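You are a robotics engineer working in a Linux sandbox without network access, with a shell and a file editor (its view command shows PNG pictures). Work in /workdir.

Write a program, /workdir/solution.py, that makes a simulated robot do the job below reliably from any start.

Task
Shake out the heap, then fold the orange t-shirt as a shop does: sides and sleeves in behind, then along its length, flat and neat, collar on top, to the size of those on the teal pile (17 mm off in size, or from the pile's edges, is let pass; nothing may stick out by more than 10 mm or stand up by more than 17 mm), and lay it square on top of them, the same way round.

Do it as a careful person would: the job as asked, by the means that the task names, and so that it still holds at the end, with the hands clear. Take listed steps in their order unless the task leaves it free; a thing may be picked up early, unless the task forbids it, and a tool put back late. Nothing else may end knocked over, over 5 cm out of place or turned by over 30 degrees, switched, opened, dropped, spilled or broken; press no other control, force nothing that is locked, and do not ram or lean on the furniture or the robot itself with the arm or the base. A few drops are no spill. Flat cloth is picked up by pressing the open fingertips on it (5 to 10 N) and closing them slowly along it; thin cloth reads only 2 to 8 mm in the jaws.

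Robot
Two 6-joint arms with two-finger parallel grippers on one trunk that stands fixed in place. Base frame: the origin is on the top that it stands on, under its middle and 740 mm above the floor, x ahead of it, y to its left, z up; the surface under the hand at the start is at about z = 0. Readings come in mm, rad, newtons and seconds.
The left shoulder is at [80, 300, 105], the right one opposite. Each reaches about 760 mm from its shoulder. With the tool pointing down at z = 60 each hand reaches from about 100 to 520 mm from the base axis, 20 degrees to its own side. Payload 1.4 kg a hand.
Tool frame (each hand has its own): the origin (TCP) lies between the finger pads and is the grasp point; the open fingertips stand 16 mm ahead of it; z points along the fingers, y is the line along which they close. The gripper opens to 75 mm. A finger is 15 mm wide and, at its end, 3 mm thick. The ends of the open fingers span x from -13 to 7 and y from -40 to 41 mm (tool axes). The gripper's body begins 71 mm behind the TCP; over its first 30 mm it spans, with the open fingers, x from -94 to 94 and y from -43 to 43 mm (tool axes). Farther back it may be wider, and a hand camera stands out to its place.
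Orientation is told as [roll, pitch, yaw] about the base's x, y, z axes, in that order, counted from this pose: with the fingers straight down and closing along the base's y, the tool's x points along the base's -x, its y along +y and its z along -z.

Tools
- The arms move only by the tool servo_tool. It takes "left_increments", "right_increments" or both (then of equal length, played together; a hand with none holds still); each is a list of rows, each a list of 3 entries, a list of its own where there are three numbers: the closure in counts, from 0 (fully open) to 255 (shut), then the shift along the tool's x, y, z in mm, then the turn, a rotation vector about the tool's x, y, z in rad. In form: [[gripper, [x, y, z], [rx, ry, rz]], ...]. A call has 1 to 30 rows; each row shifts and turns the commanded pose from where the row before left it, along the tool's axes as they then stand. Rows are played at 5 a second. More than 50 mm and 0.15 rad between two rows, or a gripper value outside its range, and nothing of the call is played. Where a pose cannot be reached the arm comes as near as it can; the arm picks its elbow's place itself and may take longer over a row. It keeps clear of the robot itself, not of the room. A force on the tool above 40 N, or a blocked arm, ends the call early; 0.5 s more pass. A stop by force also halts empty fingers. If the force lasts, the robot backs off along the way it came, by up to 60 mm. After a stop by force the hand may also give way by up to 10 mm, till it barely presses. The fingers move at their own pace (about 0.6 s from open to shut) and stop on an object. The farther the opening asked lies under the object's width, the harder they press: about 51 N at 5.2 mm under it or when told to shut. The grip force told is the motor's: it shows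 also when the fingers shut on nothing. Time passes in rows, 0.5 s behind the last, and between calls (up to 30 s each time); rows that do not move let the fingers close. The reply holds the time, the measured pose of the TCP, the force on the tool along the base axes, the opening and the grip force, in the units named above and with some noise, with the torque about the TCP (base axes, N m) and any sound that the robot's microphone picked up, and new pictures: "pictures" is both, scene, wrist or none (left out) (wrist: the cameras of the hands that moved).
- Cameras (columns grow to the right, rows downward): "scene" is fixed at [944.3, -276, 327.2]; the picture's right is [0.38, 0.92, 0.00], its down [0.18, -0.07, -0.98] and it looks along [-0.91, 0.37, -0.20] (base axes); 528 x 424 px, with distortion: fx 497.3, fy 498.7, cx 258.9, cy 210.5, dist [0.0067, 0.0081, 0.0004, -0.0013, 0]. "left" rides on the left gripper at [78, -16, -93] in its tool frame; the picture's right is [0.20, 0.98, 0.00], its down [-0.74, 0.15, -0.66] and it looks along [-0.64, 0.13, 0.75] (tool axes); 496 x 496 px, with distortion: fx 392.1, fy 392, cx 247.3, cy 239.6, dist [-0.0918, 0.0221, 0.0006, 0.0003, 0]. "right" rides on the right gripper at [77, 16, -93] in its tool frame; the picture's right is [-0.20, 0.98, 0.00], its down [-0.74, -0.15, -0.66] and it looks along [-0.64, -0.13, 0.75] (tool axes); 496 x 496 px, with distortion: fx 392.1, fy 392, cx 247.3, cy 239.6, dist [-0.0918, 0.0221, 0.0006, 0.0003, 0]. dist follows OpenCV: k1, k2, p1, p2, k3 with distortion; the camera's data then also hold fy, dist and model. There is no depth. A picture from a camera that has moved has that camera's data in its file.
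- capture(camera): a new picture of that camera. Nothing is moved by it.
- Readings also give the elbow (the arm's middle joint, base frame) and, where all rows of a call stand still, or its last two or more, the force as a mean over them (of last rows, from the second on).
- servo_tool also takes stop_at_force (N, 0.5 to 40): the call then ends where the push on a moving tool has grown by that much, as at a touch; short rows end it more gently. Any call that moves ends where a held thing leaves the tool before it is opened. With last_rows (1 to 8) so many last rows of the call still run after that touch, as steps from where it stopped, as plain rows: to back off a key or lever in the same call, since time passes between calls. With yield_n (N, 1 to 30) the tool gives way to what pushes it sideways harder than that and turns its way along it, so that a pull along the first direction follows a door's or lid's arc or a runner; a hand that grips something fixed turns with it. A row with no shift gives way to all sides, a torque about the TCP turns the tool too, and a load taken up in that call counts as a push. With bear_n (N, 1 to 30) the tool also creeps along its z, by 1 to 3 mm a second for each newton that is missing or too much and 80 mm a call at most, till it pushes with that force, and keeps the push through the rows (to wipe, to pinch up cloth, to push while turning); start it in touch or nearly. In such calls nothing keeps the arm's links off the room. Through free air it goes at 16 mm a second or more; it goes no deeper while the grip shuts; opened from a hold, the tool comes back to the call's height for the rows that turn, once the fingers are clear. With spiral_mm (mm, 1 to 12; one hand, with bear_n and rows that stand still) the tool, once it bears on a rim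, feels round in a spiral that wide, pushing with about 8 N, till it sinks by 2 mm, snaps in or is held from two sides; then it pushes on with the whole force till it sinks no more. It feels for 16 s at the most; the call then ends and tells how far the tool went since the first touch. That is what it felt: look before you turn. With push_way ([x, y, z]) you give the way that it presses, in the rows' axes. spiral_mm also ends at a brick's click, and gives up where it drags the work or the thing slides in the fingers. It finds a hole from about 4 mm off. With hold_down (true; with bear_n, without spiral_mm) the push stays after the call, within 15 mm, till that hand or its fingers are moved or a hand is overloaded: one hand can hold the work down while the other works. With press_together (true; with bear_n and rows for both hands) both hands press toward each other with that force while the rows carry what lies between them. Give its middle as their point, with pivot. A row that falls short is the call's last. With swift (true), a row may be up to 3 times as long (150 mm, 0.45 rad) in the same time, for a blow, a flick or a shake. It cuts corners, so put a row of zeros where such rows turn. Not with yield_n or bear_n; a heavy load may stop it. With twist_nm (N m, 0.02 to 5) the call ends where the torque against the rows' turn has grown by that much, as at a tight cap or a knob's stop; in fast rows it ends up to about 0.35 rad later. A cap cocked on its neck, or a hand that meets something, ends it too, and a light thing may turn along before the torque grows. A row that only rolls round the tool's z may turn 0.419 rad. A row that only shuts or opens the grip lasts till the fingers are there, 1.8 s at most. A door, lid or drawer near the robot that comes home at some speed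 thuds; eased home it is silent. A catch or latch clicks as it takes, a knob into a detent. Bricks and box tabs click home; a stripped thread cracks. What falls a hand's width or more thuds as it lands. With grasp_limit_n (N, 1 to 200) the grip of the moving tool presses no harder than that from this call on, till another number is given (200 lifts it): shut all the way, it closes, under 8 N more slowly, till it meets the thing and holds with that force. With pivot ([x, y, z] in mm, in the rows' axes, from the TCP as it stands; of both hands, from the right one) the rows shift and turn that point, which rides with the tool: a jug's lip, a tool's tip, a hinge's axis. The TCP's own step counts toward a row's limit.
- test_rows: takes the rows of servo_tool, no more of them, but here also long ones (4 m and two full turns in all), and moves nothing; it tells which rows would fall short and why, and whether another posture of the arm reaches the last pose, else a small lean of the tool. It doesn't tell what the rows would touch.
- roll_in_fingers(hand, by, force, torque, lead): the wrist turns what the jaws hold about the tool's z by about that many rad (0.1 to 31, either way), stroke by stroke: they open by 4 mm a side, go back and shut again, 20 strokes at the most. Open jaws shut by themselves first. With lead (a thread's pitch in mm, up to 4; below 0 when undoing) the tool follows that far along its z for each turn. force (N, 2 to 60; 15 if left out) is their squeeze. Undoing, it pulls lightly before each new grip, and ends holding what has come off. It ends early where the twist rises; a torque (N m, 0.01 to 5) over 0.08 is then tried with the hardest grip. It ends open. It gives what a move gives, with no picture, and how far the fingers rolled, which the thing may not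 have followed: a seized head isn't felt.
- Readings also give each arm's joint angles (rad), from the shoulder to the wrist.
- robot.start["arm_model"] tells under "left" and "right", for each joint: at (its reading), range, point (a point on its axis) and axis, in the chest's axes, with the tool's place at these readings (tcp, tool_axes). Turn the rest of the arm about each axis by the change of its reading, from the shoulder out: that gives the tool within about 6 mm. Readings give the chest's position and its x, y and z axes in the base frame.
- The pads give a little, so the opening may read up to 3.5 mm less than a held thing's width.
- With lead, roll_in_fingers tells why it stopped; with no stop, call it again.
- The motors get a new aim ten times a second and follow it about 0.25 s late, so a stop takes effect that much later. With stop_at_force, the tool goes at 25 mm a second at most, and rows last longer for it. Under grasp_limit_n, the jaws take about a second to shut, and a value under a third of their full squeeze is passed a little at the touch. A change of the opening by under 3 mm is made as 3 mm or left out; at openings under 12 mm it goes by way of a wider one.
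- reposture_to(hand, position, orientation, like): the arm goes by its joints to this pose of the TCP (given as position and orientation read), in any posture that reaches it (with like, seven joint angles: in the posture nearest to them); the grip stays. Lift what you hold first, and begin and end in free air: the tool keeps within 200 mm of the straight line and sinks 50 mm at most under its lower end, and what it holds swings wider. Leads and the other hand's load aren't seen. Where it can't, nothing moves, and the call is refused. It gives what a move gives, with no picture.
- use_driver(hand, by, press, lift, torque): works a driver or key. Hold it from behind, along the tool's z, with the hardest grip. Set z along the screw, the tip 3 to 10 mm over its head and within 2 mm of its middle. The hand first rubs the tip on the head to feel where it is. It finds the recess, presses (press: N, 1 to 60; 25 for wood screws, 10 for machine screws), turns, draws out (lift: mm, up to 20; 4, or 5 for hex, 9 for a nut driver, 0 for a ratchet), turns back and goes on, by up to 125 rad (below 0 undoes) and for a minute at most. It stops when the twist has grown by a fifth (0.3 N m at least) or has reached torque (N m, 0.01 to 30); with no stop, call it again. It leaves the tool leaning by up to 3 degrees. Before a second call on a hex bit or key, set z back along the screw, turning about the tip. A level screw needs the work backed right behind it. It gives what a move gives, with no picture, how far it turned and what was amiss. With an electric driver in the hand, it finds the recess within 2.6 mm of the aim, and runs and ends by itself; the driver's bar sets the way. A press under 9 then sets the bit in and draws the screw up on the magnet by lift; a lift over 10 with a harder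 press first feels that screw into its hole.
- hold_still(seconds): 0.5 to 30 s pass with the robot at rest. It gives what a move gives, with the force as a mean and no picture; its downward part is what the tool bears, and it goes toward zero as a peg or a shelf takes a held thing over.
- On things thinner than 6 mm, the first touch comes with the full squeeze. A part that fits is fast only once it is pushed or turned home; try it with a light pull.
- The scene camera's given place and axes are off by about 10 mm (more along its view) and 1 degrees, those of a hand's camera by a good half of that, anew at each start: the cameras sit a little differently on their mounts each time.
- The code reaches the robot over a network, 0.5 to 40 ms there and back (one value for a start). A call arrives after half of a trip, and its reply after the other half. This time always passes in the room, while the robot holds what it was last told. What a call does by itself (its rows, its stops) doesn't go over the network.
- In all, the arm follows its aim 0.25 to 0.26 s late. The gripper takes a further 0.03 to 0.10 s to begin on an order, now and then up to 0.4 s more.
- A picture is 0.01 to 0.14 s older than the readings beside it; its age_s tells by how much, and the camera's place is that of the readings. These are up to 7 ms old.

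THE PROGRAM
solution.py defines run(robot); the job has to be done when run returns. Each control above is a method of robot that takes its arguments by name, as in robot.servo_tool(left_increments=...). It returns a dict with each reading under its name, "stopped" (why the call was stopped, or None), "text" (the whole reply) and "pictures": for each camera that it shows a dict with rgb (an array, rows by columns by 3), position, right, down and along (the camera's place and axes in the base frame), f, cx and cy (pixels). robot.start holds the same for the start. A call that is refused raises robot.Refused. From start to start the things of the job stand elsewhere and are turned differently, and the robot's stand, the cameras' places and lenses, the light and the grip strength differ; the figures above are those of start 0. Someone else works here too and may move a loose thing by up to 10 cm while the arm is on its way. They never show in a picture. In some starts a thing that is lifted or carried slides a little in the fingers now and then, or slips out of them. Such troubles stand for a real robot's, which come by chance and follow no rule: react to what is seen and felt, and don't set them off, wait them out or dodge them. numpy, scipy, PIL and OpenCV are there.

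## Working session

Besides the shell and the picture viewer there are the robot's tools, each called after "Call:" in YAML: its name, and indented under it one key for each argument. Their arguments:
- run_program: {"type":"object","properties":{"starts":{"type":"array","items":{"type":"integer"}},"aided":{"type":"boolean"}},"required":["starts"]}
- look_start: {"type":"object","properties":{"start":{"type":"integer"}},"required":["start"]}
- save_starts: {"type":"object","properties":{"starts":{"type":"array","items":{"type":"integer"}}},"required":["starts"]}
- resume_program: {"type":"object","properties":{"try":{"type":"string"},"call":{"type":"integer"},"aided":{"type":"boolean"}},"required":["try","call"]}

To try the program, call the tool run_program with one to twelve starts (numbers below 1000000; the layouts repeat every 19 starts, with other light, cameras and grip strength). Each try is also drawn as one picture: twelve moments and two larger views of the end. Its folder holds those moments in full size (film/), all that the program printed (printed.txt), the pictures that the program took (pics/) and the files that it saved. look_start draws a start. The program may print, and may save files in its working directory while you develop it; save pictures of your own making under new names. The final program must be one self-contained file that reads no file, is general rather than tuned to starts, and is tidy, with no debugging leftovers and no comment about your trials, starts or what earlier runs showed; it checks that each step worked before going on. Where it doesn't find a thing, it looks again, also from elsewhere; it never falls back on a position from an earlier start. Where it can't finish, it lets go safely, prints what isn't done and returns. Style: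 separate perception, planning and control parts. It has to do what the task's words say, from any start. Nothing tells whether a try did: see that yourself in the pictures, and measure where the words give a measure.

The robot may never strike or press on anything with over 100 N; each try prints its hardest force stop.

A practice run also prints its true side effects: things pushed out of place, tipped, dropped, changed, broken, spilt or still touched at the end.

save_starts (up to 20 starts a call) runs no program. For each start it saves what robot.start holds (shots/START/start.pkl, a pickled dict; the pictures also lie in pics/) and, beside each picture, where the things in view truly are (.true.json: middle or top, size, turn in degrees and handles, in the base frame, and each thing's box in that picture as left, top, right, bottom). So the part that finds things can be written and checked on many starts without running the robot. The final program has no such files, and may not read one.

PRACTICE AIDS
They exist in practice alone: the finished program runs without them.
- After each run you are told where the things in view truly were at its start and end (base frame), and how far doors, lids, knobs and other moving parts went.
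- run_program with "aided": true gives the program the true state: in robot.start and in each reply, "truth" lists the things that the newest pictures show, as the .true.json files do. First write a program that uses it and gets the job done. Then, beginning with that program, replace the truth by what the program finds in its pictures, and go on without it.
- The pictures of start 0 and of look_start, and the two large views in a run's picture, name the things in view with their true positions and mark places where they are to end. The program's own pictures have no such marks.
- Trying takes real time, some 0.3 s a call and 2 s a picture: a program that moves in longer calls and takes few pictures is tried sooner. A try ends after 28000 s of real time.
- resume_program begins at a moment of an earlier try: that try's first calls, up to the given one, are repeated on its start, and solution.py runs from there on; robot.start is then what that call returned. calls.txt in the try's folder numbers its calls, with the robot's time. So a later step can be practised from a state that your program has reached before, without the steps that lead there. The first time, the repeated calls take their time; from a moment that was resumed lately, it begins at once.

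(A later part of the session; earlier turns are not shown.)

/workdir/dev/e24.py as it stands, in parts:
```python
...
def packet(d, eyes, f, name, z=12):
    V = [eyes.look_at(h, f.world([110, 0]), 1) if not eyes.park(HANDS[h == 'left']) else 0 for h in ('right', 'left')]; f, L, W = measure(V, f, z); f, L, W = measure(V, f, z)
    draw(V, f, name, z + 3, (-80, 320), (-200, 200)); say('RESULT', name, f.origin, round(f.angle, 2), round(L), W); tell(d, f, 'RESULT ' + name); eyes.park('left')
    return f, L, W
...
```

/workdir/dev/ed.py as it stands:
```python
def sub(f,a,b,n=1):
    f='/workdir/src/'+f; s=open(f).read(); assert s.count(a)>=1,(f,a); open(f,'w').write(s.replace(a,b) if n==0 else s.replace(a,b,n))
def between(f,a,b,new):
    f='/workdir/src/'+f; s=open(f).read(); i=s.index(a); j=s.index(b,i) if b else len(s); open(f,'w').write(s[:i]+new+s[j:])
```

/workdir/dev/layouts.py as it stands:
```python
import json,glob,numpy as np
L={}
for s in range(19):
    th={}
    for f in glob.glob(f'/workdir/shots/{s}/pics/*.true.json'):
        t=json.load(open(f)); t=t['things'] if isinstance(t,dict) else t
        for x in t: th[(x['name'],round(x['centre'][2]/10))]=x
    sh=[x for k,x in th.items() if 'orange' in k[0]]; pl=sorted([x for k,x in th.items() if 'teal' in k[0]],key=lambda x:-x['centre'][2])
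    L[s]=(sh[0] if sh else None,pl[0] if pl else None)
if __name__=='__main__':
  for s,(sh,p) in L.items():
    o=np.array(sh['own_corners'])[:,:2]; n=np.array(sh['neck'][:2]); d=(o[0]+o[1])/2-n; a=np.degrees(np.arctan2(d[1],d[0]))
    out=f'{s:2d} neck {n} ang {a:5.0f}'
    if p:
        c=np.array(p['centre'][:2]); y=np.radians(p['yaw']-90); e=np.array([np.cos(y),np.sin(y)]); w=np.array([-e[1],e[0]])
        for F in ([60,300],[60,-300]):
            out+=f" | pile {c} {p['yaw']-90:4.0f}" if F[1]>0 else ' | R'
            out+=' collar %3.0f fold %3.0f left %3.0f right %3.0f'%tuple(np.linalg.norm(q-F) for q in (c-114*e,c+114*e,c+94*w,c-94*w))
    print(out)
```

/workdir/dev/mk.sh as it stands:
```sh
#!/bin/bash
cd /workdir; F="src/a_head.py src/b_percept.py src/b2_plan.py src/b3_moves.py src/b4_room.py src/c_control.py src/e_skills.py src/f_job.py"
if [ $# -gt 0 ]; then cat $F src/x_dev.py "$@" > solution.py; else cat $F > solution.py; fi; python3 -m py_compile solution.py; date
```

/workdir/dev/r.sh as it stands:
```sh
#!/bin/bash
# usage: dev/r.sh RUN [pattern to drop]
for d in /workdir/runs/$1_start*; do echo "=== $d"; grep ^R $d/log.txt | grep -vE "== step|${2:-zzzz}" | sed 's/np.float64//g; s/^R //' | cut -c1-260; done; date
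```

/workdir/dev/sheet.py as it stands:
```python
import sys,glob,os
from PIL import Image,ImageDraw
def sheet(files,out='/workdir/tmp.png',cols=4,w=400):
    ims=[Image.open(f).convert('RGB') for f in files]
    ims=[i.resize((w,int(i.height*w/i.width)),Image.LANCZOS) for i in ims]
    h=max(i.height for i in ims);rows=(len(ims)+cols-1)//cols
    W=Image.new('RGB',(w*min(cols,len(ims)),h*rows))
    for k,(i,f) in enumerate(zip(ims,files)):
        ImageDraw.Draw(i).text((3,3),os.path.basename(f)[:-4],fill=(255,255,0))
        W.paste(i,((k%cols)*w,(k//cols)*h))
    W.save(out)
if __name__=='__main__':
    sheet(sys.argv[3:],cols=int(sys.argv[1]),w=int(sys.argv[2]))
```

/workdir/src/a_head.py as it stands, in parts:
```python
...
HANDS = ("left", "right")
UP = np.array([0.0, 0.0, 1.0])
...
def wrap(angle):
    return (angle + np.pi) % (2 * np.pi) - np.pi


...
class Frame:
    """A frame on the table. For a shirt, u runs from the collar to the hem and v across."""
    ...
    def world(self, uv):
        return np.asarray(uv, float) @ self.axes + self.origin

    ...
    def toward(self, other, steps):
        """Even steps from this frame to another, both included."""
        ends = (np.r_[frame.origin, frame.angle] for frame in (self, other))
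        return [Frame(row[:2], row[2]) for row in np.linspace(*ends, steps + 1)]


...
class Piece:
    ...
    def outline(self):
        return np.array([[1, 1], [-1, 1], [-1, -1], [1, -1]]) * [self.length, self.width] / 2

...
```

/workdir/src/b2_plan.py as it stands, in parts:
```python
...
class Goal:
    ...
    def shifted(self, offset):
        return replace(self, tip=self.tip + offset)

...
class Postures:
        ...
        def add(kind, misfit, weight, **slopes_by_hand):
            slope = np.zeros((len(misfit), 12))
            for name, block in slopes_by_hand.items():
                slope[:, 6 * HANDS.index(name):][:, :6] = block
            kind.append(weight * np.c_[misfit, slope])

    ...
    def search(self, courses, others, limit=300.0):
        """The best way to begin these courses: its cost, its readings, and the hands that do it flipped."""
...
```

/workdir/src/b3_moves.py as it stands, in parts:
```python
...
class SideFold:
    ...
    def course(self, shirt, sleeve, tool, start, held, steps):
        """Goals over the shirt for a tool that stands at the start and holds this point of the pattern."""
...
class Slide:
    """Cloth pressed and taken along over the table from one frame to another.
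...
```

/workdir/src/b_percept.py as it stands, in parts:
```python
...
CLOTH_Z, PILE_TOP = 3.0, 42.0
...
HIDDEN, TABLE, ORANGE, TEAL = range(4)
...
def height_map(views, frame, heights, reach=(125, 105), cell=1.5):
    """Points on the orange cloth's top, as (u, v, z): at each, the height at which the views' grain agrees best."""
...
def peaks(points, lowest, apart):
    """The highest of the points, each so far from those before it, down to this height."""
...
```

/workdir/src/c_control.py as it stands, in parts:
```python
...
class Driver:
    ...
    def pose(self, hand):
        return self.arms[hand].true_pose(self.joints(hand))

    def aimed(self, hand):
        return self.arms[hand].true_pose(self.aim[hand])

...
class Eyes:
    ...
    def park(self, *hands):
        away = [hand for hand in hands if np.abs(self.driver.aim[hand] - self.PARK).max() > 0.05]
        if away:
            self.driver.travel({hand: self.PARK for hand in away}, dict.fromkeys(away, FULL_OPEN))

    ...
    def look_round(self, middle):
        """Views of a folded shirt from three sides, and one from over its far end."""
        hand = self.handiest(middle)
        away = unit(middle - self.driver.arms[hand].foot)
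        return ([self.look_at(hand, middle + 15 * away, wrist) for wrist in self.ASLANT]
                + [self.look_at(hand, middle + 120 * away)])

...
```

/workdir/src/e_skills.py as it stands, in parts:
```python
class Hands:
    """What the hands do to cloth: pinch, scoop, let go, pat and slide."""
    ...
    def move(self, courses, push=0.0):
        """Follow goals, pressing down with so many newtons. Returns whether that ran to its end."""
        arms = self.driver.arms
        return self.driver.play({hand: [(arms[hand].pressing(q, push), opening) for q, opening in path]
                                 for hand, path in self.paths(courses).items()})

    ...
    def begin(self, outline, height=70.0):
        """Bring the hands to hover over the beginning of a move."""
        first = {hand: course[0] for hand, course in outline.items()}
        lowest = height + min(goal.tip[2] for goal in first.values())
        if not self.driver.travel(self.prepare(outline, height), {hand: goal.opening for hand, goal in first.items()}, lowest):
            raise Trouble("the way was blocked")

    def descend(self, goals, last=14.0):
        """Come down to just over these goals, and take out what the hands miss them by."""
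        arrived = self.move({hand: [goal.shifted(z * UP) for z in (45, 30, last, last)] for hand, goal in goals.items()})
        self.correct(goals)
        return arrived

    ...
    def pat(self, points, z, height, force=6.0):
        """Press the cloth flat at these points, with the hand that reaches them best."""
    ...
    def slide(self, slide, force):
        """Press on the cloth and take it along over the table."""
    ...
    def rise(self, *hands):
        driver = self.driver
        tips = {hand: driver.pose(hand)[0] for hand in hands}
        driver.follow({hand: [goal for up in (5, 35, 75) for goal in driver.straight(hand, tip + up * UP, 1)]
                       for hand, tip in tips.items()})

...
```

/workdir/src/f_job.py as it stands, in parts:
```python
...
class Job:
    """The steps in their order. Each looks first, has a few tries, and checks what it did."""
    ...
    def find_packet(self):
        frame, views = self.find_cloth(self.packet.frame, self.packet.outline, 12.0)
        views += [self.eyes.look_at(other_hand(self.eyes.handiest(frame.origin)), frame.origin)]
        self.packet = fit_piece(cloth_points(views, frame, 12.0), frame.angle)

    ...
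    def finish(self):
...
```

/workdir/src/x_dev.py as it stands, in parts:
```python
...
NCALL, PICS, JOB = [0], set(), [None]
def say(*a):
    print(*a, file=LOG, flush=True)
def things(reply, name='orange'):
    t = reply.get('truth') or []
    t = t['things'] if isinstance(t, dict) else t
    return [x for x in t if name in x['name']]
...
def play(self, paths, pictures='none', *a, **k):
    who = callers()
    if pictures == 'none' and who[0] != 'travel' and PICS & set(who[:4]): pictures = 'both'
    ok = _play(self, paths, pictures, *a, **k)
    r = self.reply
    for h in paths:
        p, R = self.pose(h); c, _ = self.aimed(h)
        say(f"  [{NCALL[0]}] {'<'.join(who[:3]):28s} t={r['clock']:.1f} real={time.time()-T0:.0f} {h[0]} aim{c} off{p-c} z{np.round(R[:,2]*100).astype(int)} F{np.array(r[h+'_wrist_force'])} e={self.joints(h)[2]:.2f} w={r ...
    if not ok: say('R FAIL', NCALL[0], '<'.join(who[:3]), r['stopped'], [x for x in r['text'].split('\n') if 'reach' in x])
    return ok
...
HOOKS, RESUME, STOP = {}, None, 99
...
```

View /workdir/tmp.png

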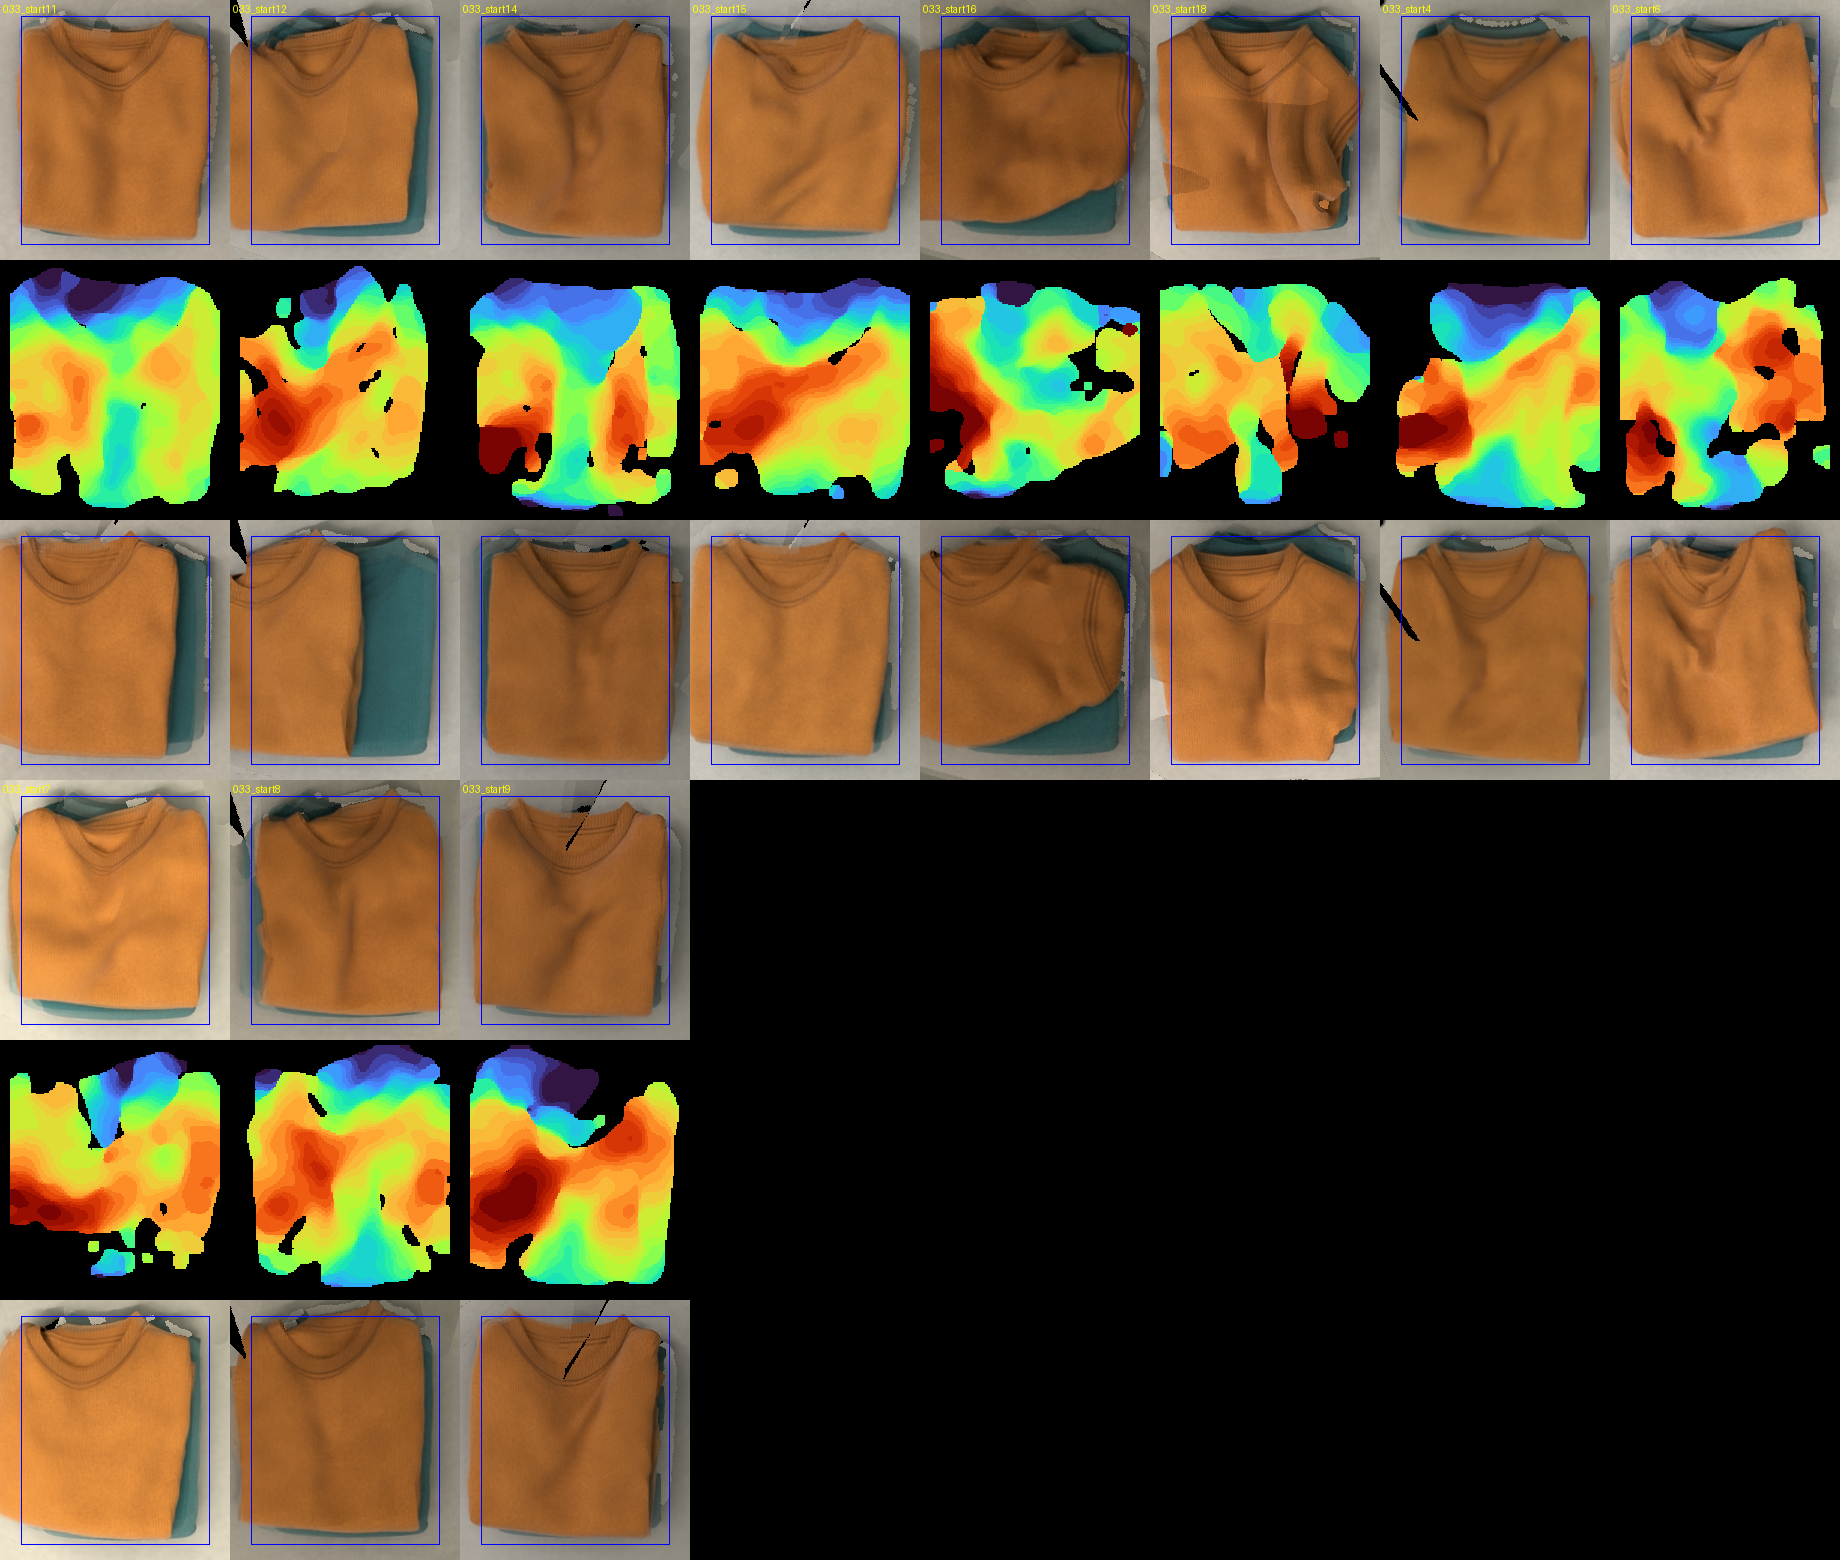

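```bash
cd /workdir && cat dev/ed.py && python3 - <<'EOF'
exec(open('dev/ed.py').read())
between('src/f_job.py', "    def finish(self):", "        self.eyes.park(*HANDS)\n        uv = footprint", '''    def finish(self):
        """Pat the shirt flat. Pats come in pairs and keep off its edges, where they would work it off the pile."""
        pile, spots = self.pile, np.array([[30, 55], [-10, 55], [-50, 55], [70, 55], [30, 20]])
        for _ in range(self.TRIES):
            pairs = np.stack([spots * [1, -1], spots], 1).reshape(-1, 2)
            self.hands.pat(pile.frame.world(pairs), PILE_TOP + 10, 60.0)
            views = self.eyes.look_round(pile.frame.origin)
            bumps = peaks(height_map(views, pile.frame, np.arange(PILE_TOP, PILE_TOP + 56, 1.5)), PILE_TOP + 31, 24.0)
            if len(bumps) == 0:
                break
            spots = np.clip(bumps[:4, :2], [-80, -58], [80, 58])
''')
EOF
sed -n '/def finish/,$p' src/f_job.py; grep "== step" runs/033_start14/log.txt; grep -A14 "R slide 70" runs/033_start14/log.txt | cut -c1-200
```

```text
def sub(f,a,b,n=1):
    f='/workdir/src/'+f; s=open(f).read(); assert s.count(a)>=1,(f,a); open(f,'w').write(s.replace(a,b) if n==0 else s.replace(a,b,n))
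def between(f,a,b,new):
    f='/workdir/src/'+f; s=open(f).read(); i=s.index(a); j=s.index(b,i) if b else len(s); open(f,'w').write(s[:i]+new+s[j:])
    def finish(self):
        pile = self.pile
        self.eyes.park(*HANDS)
        for force in (6.0, 10.0, 14.0, None):
            views = self.eyes.look_round(pile.frame.origin)
            bumps = peaks(height_map(views, pile.frame, np.arange(PILE_TOP, PILE_TOP + 56, 1.5)), PILE_TOP + 28, 24.0)[:9]
            if len(bumps) == 0 or force is None:
                break
            self.hands.pat(pile.frame.world(bumps[:, :2]), PILE_TOP + 10, 60.0, force)
        self.eyes.park(*HANDS)
        uv = footprint(views, pile.frame, ORANGE, np.arange(PILE_TOP + 6, PILE_TOP + 30, 4))
        if len(uv) < 5000:
            raise Trouble("the shirt does not lie on the pile")
        beyond = np.r_[-uv.min(0), uv.max(0)] - np.tile([pile.length, pile.width], 2) / 2
        print("The shirt lies on the pile, %.0f by %.0f mm; its edges are at most %.0f mm off the pile's."
              % (*np.ptp(uv, axis=0), np.abs(beyond).max()))
        if np.abs(beyond).max() > 17:
            raise Trouble("the shirt does not lie square")


def run(robot):
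    job = Job(robot)
    steps = job.steps()
    for number, (_, step) in enumerate(steps):
        try:
            step()
        except (Trouble, robot.Refused) as trouble:
            print(f"Stopped: {trouble}. Not done: " + "; ".join(name for name, _ in steps[number:]) + ".")
            job.hands.put_down()
            return
R == step 0 finding the shirt and the pile at call 0 t 0 real 0
R == step 1 laying the shirt out within reach at call 5 t 9 real 10
R == step 2 folding in a side and its sleeve at call 21 t 66 real 120
R == step 3 folding in a side and its sleeve at call 39 t 118 real 351
R == step 4 folding the shirt along its length at call 55 t 164 real 558
R == step 5 turning it the same way round as the pile at call 70 t 204 real 716
R == step 6 laying it on the pile at call 92 t 271 real 1008
R == step 7 flattening it square on the pile at call 112 t 318 real 1286
R slide 70 (452,13,3.26) -> (422,-47,6.05) {'left': ([0.0, 0.0], np.float64(2.6))}
  [71] travel<park<prepare          t=219.6 real=791 r aim[ 279.7 -407.8  196.6] off[ 0.5  0.6 -0.4] z[ 22 -14 -97] F[0.6 0.2 0.2] e=1.59 w=74.9 
R   plan ['slide', 'slide_to'] 2 []
  [72] travel<begin<slide           t=223.1 real=796 l aim[452.1  13.3  78. ] off[ 8.3 -7.2  5.7] z[ -2 -21 -98] F[-1.2  0.5  1.1] e=0.68 w=70.0 
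  [73] move<descend<slide           t=224.6 real=800 l aim[452.2  13.3  33. ] off[0.5 1.2 0. ] z[  -1    0 -100] F[ 0.8 -0.8  0.4] e=0.74 w=70.0 
  [74] move<slide<slide_to          t=225.4 real=806 l aim[451.8  12.5  16. ] off[ 0.7  1.3 -3.5] z[  -1    1 -100] F[ 2.  -0.9  1.6] e=0.81 w=70.0 
  [76] move<slide<slide_to          t=233.6 real=883 l aim[413.8 -31.6 -22.1] off[ 11.3 -15.7  25.8] z[   0    1 -100] F[ 3.1 -0.8  9.1] e=0.79 w=70.0 
  [77] follow<rise<slide            t=234.8 real=896 l aim[425.  -47.2  78.5] off[11.3 -9.6 -6. ] z[ 10  -6 -99] F[-0.3  1.2 -0.8] e=0.62 w=70.0 
  [78] travel<park<look_at          t=237.1 real=902 l aim[280.8 403.2 195.6] off[0.8 3.6 1.1] z[ 18  11 -98] F[0.8 0.1 0.9] e=1.58 w=74.9 
  [79] travel<look_from<look_at     t=239.7 real=906 r aim[366.4 -58.3 279.4] off[-1.1 -2.5 -0.5] z[ 20  42 -88] F[-0.8 -0.3 -1.4] e=1.18 w=74.9 
  [80] travel<look_from<look_at     t=240.9 real=908 r aim[369.2 -59.5 279.4] off[-1.1 -0.8  1.3] z[ 20  43 -88] F[ 1.   0.8 -0.9] e=1.16 w=74.9 
   match (450,-45,5.48) 0.91 0.83
  [81] travel<park<look_at          t=243.4 real=911 r aim[ 279.7 -407.8  196.6] off[ 0.1  0.9 -1.2] z[ 22 -14 -97] F[-0.2  1.1  0.2] e=1.60 w=74.9 
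  [82] travel<look_from<look_at     t=246.1 real=914 l aim[395.6 -16.7 278.8] off[0.5 4.5 3. ] z[ 15 -47 -87] F[-1.5  0.6 -2.2] e=0.82 w=74.9 
R packet 82 (444,-41,5.45) 225x176Traceback (most recent call last):
  File "<stdin>", line 2, in <module>
  File "<string>", line 4, in between
FileNotFoundError: [Errno 2] No such file or directory: '/workdir/src/src/f_job.py'
```

```bash
cd /workdir && python3 - <<'EOF'
exec(open('dev/ed.py').read())
between('f_job.py', "    def finish(self):", "        self.eyes.park(*HANDS)\n        uv = footprint", '''    def finish(self):
        """Pat the shirt flat. Pats come in pairs and keep off its edges, where they would work it off the pile."""
        pile, spots = self.pile, np.array([[30, 55], [-10, 55], [-50, 55], [70, 55], [30, 20]])
        for _ in range(self.TRIES):
            pairs = np.stack([spots * [1, -1], spots], 1).reshape(-1, 2)
            self.hands.pat(pile.frame.world(pairs), PILE_TOP + 10, 60.0)
            views = self.eyes.look_round(pile.frame.origin)
            bumps = peaks(height_map(views, pile.frame, np.arange(PILE_TOP, PILE_TOP + 56, 1.5)), PILE_TOP + 31, 24.0)
            if len(bumps) == 0:
                break
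            spots = np.clip(bumps[:4, :2], [-80, -58], [80, 58])
''')
EOF
cat > dev/e28.py <<'EOF'

RESUME = ('033_start14', 5); STOP = 6
def chunked_slide(self, slide, force):
    self.begin(slide.outline())
    steps = int(max(np.linalg.norm(slide.end.origin - slide.start.origin) / 12, abs(slide.end.angle - slide.start.angle) * slide.radius / 12)) + 2
    courses = slide.courses(steps)
    self.descend({hand: course[0] for hand, course in courses.items()}, 25.0)
    self.move({hand: [course[0].shifted(8 * UP)] for hand, course in courses.items()})
    PICS.add('chunked_slide')
    self.move({hand: course[:1] * 2 for hand, course in courses.items()}, force)
    for k in range(0, steps + 1, 6):
        self.move({hand: course[k:k + 6] for hand, course in courses.items()}, force)
        for h in courses: say('R    tool y', self.driver.pose(h)[1][:, 1] * 100, 'aimed', self.driver.aimed(h)[1][:, 1] * 100, 'torque', self.driver.reply[h + '_torque'], 'tip', self.driver.pose(h)[0])
    PICS.clear()
    self.rise(*courses)
Hands.slide = chunked_slide
Job.TRIES = 1
EOF
dev/mk.sh dev/e28.py
```

```text
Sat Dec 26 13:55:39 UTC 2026
```

Call:
resume_program:
  try: "033_start14"
  call: 70
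  aided: true

```text
start 14: the program ran to its end; ended at 247 s after 17 calls; force stops 0; side effects: none; picture: runs/034_start14/film.png
truly, at the start (base frame, mm): orange t-shirt middle [334.0, -156.0, 2.0], its own corners (two of the hem, then the upper outer ends) [[558.0, 21.0, 2.0], [573.0, -312.0, 2.0], [231.0, -414.0, 3.0], [208.0, 91.0, 3.0]], the middle of its top edge [131.0, -165.0, 2.0], 100% lying open; folded teal t-shirt middle [386.0, 287.0, 31.0], turned 98.0 degrees; folded teal t-shirt middle [375.0, 277.0, 10.0], turned 95.0 degrees
truly, at the end (base frame, mm): orange t-shirt middle [449.0, -49.0, 15.0], its own corners (two of the hem, then the upper outer ends) [[352.0, -18.0, 6.0], [453.0, 57.0, 5.0], [446.0, 27.0, 11.0], [388.0, -68.0, 14.0]], the middle of its top edge [369.0, 29.0, 11.0], 26% lying open; folded teal t-shirt middle [380.0, 292.0, 31.0], turned 100.0 degrees; folded teal t-shirt middle [373.0, 278.0, 10.0], turned 96.0 degrees
```

```bash
cd /workdir && grep -E "^R" runs/034_start14/log.txt | sed 's/np.float64//g' | cut -c1-220; grep "R pile" runs/033_start14/log.txt; ls runs/034_start14/pics/*.png; python3 dev/sheet.py 4 480 $(ls runs/034_start14/pics/*_left.png | head -8) runs/034_start14/v*packet.png
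```

```text
R == step 5 turning it the same way round as the pile at call 0 t 204 real 427
R slide 0 (452,13,3.26) -> (422,-47,6.05) {'left': ([0.0, 0.0], (2.6))}
R   plan ['chunked_slide', 'slide_to'] 2 []
R    tool y [100.    2.6  -1.4] aimed [99.8  3.7 -5.8] torque [0.06, 0.14, -0.11] tip [444.1  16.9   5.8]
R    tool y [84.8 52.9  3.2] aimed [84.8 52.9 -2.1] torque [-0.18, 0.13, -0.1] tip [450.1  -2.2   7.9]
R    tool y [47.6 87.9  3. ] aimed [47.3 88.1  2.5] torque [-0.2, 0.13, -0.06] tip [433.7  -5.5   7.2]
R    tool y [ -2.4 100.    0. ] aimed [-2.8 99.8  6.5] torque [-0.27, 0.04, -0.03] tip [433.4 -28.5   6.9]
R    tool y [-51.4  85.8  -0.7] aimed [-52.   84.9   8.7] torque [-0.21, -0.13, -0.04] tip [429.  -43.2   5. ]
R    tool y [-72.   69.4   1.1] aimed [-72.3  68.5   9.3] torque [-0.22, -0.16, -0.13] tip [420.  -46.4   5.1]
R packet 17 (442,-39,5.42) 225x176
R   packet own [[-75, -55, 6], [-66, 71, 5], [-48, 46, 11], [-13, -60, 14]] neck [-99. -11.] top 44.0 open 0.26
R pile 5 (387,289,0.14) 216x180 [([-1.0, -2.0], 0.2), ([-13.0, -10.0], -2.8)]
R pile 96 (381,293,0.17) 215x182 [([-1.0, -1.0], 0.3), ([-10.0, -14.0], -3.7)]
runs/034_start14/pics/094_right.png
runs/034_start14/pics/100_left.png
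runs/034_start14/pics/100_scene.png
runs/034_start14/pics/101_left.png
runs/034_start14/pics/101_scene.png
runs/034_start14/pics/102_left.png
runs/034_start14/pics/102_scene.png
runs/034_start14/pics/103_left.png
runs/034_start14/pics/103_scene.png
runs/034_start14/pics/104_left.png
runs/034_start14/pics/104_scene.png
runs/034_start14/pics/105_left.png
runs/034_start14/pics/105_scene.png
runs/034_start14/pics/106_left.png
runs/034_start14/pics/106_scene.png
runs/034_start14/pics/109_right.png
runs/034_start14/pics/110_right.png
runs/034_start14/pics/112_left.png
```

View /workdir/tmp.png

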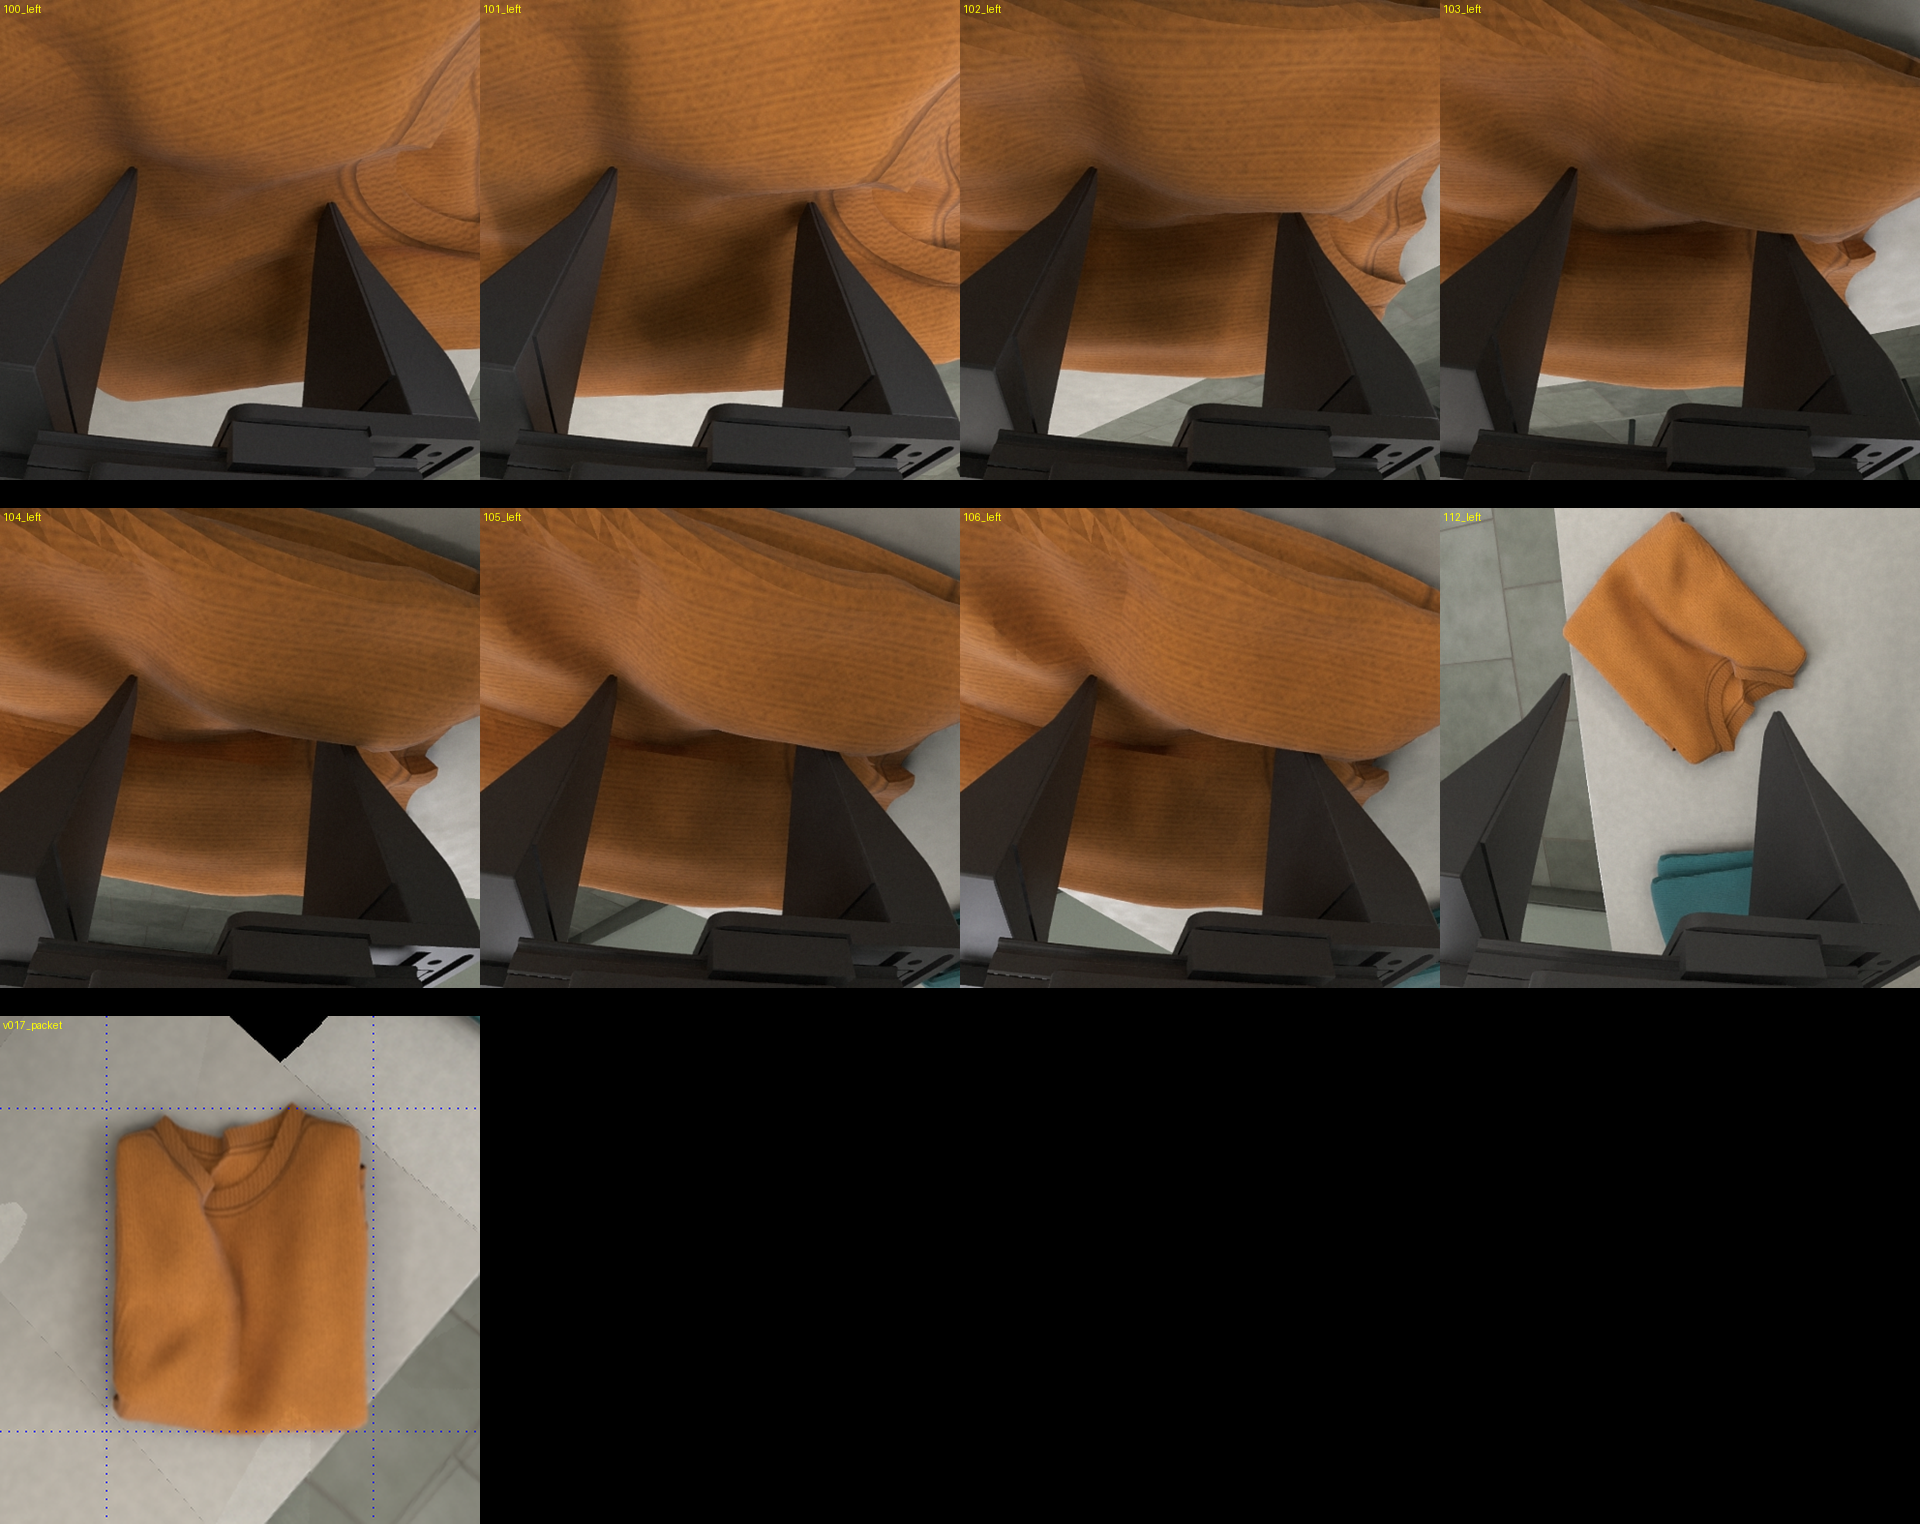

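```bash
cd /workdir && cat > dev/e29.py <<'EOF'

RESUME = ('033_start14', 5); STOP = 6
def turn_packet(job, LINE=1.35, FORCE=8.0, OPEN=72.0, U=0.0):
    start = job.packet.frame; end = Frame(np.array([422., -47]), 6.05)
    for f in start.toward(end, 2)[1:]:
        best = min(((job.postures.search(Slide(job.packet.frame, f, {h: (np.array([U, 0.]), LINE)}, 8.0, OPEN).outline(), {}, 60.)[0], h) for h in HANDS))
        say('R best', best)
        job.hands.slide(Slide(job.packet.frame, f, {best[1]: (np.array([U, 0.]), LINE)}, 8.0, OPEN), FORCE)
        job.packet = replace(job.packet, frame=f); job.find_packet()
        job.packet = replace(job.packet, frame=Frame(job.packet.frame.origin, f.angle + wrap(job.packet.frame.angle - f.angle)))
        say('R lost', round(f.angle - job.packet.frame.angle, 2))
Job.turn_packet = turn_packet
EOF
dev/mk.sh dev/e29.py
```

```text
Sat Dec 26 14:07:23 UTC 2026
```

Call:
resume_program:
  try: "033_start14"
  call: 70
  aided: true

```text
start 14: the program ran to its end; ended at 248 s after 19 calls; force stops 0; side effects: none; picture: runs/035_start14/film.png
truly, at the start (base frame, mm): orange t-shirt middle [334.0, -156.0, 2.0], its own corners (two of the hem, then the upper outer ends) [[558.0, 21.0, 2.0], [573.0, -312.0, 2.0], [231.0, -414.0, 3.0], [208.0, 91.0, 3.0]], the middle of its top edge [131.0, -165.0, 2.0], 100% lying open; folded teal t-shirt middle [386.0, 287.0, 31.0], turned 98.0 degrees; folded teal t-shirt middle [375.0, 277.0, 10.0], turned 95.0 degrees
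truly, at the end (base frame, mm): orange t-shirt middle [427.0, -42.0, 14.0], its own corners (two of the hem, then the upper outer ends) [[329.0, -71.0, 6.0], [372.0, 48.0, 5.0], [382.0, 22.0, 14.0], [388.0, -93.0, 14.0]], the middle of its top edge [317.0, -10.0, 2.0], 27% lying open; folded teal t-shirt middle [380.0, 292.0, 31.0], turned 100.0 degrees; folded teal t-shirt middle [373.0, 278.0, 10.0], turned 96.0 degrees
```

```bash
cd /workdir && dev/r.sh 035; python3 dev/sheet.py 4 400 runs/033_start14/v070_packet.png runs/035_start14/v*packet.png
```

```text
=== /workdir/runs/035_start14
best ((2.7290572286896815), 'right')
  plan ['slide', 'turn_packet'] 3 ['right']
packet 9 (439,-10,4.53) 222x182
  packet own [[-74, -60, 6], [-70, 67, 5], [-51, 45, 13], [-12, -61, 15]] neck [-105.   -4.] top 43.0 open 0.27
lost 0.12
best ((1.2536393382925433), 'right')
  plan ['slide', 'turn_packet'] 1 ['right']
packet 19 (416,-42,5.97) 223x179
  packet own [[-74, -55, 6], [-70, 72, 5], [-52, 50, 14], [-11, -57, 14]] neck [-104.   -1.] top 43.0 open 0.27
lost 0.08
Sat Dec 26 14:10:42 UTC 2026
```

View /workdir/tmp.png

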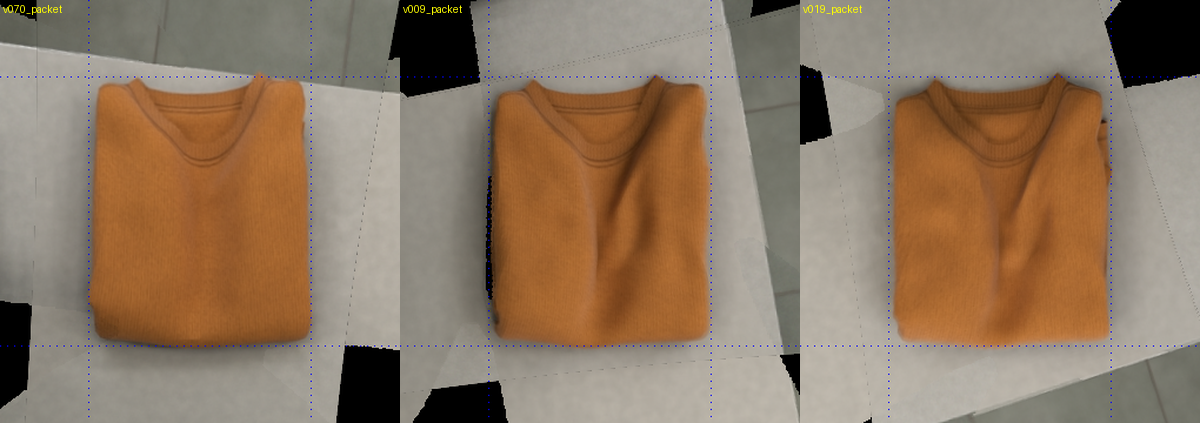

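```bash
cd /workdir && python3 - <<'EOF'
exec(open('dev/ed.py').read())
sub('x_dev.py', "    if not ok: say('R FAIL'", """    teal = [np.array(x['centre'][:2]) for x in things(r, 'teal') if x['centre'][2] > 20]
    if teal:
        if 'teal' in LAST and np.linalg.norm(teal[0] - LAST['teal']) > 1.5: say('R   TEAL MOVED', NCALL[0], '<'.join(who[:3]), teal[0] - LAST['teal'])
        LAST['teal'] = teal[0]
    if not ok: say('R FAIL'""")
EOF
sed -i 's/LINE=1.35, FORCE=8.0, OPEN=72.0, U=0.0/LINE=1.35, FORCE=4.0, OPEN=75.0, U=15.0/' dev/e29.py; dev/mk.sh dev/e29.py
```

```text
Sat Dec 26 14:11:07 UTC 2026
```

Call:
resume_program:
  try: "033_start14"
  call: 70
  aided: true

```text
start 14: the program ran to its end; ended at 249 s after 19 calls; force stops 0; side effects: none; picture: runs/036_start14/film.png
truly, at the start (base frame, mm): orange t-shirt middle [334.0, -156.0, 2.0], its own corners (two of the hem, then the upper outer ends) [[558.0, 21.0, 2.0], [573.0, -312.0, 2.0], [231.0, -414.0, 3.0], [208.0, 91.0, 3.0]], the middle of its top edge [131.0, -165.0, 2.0], 100% lying open; folded teal t-shirt middle [386.0, 287.0, 31.0], turned 98.0 degrees; folded teal t-shirt middle [375.0, 277.0, 10.0], turned 95.0 degrees
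truly, at the end (base frame, mm): orange t-shirt middle [437.0, -46.0, 14.0], its own corners (two of the hem, then the upper outer ends) [[339.0, -71.0, 6.0], [384.0, 45.0, 5.0], [394.0, 17.0, 13.0], [395.0, -94.0, 16.0]], the middle of its top edge [330.0, -10.0, 5.0], 27% lying open; folded teal t-shirt middle [380.0, 292.0, 31.0], turned 100.0 degrees; folded teal t-shirt middle [373.0, 278.0, 10.0], turned 96.0 degrees
```

```bash
cd /workdir && dev/r.sh 036; grep "move<slide" runs/036_start14/log.txt | cut -c1-170;  python3 dev/sheet.py 4 400 runs/033_start14/v070_packet.png runs/036_start14/v*packet.png
```

```text
=== /workdir/runs/036_start14
best ((1.4435580041549547), 'right')
  plan ['slide', 'turn_packet'] 1 ['right']
packet 9 (438,-16,4.49) 221x182
  packet own [[-74, -61, 6], [-71, 65, 6], [-52, 43, 13], [-12, -60, 16]] neck [-104.   -6.] top 43.0 open 0.27
lost 0.16
best ((1.0007148163320168), 'right')
  plan ['slide', 'turn_packet'] 1 ['right']
packet 19 (426,-45,5.93) 223x178
  packet own [[-73, -55, 6], [-71, 70, 5], [-52, 47, 13], [-13, -57, 16]] neck [-102.   -0.] top 44.0 open 0.27
lost 0.12
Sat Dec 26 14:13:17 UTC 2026
  [3] move<slide<turn_packet       t=208.6 real=13 r aim[439.7  10.   16. ] off[-5.4  1.8  6.8] z[   8    0 -100] F[ 0.6 -0.8  1.5] e=0.59 w=74.9 
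  [4] move<slide<turn_packet       t=213.2 real=37 r aim[436.7 -33.4  -4.7] off[-5.5 -0.2 15.2] z[  -3   -2 -100] F[1.  1.4 6.5] e=0.71 w=74.6 
  [13] move<slide<turn_packet       t=232.1 real=60 r aim[438.3 -31.4  16. ] off[-6.3  1.4  2. ] z[  -1    1 -100] F[-1.2 -0.1  0.1] e=0.70 w=74.9 
  [14] move<slide<turn_packet       t=236.9 real=83 r aim[430.9 -54.9  -5.6] off[ 8.7  5.6 15. ] z[   4   -2 -100] F[1.9 1.5 6.3] e=1.39 w=74.6 
```

View /workdir/tmp.png

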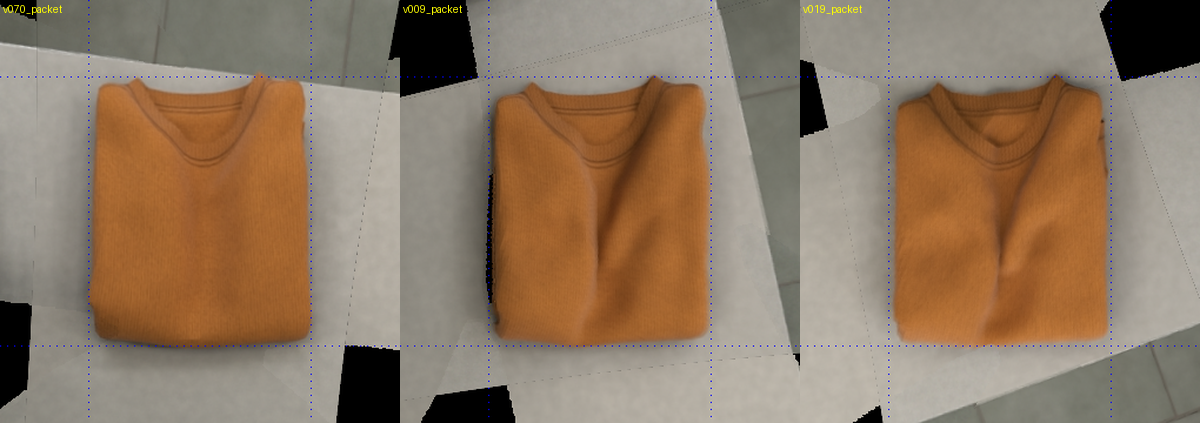

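```bash
cd /workdir && sed -i 's/LINE=1.35, FORCE=4.0, OPEN=75.0, U=15.0/LINE=1.35, FORCE=8.0, OPEN=75.0, U=0.0/' dev/e29.py; python3 - <<'EOF'
s=open('/workdir/dev/e29.py').read()
s=s.replace("    start = job.packet.frame;","    job.hands.pat(job.packet.frame.world([(u, v) for u in (-30, 10, 50) for v in (-58, 58)]), 8.0, 55.0); job.find_packet()\n    start = job.packet.frame;")
open('/workdir/dev/e29.py','w').write(s)
EOF
dev/mk.sh dev/e29.py
```

```text
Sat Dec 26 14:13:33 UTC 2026
```

Call:
resume_program:
  try: "033_start14"
  call: 70
  aided: true

```text
start 14: the program ran to its end; ended at 274 s after 27 calls; force stops 0; side effects: none; picture: runs/037_start14/film.png
truly, at the start (base frame, mm): orange t-shirt middle [334.0, -156.0, 2.0], its own corners (two of the hem, then the upper outer ends) [[558.0, 21.0, 2.0], [573.0, -312.0, 2.0], [231.0, -414.0, 3.0], [208.0, 91.0, 3.0]], the middle of its top edge [131.0, -165.0, 2.0], 100% lying open; folded teal t-shirt middle [386.0, 287.0, 31.0], turned 98.0 degrees; folded teal t-shirt middle [375.0, 277.0, 10.0], turned 95.0 degrees
truly, at the end (base frame, mm): orange t-shirt middle [420.0, -42.0, 13.0], its own corners (two of the hem, then the upper outer ends) [[322.0, -67.0, 6.0], [366.0, 52.0, 6.0], [378.0, 25.0, 13.0], [380.0, -85.0, 14.0]], the middle of its top edge [312.0, -10.0, 2.0], 28% lying open; folded teal t-shirt middle [380.0, 292.0, 31.0], turned 100.0 degrees; folded teal t-shirt middle [373.0, 278.0, 10.0], turned 96.0 degrees
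```

```bash
cd /workdir && dev/r.sh 037;  python3 dev/sheet.py 4 400 runs/033_start14/v070_packet.png runs/037_start14/v*packet.png
```

```text
=== /workdir/runs/037_start14
packet 8 (447,20,3.29) 220x184
  packet own [[-74, -54, 6], [-69, 73, 6], [-48, 49, 11], [-14, -52, 15]] neck [-103.   -1.] top 40.0 open 0.27
best ((1.2328978618275488), 'left')
  plan ['slide', 'turn_packet'] 1 ['left']
packet 18 (426,11,4.63) 219x183
  packet own [[-77, -52, 6], [-70, 74, 6], [-50, 51, 12], [-17, -52, 14]] neck [-102.   -1.] top 41.0 open 0.27
lost 0.05
best ((1.159904323534839), 'right')
  plan ['slide', 'turn_packet'] 1 ['right']
packet 27 (410,-42,5.95) 221x184
  packet own [[-76, -52, 6], [-73, 75, 6], [-53, 53, 13], [-15, -50, 14]] neck [-104.   -2.] top 41.0 open 0.28
lost 0.1
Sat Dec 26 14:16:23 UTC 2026
```

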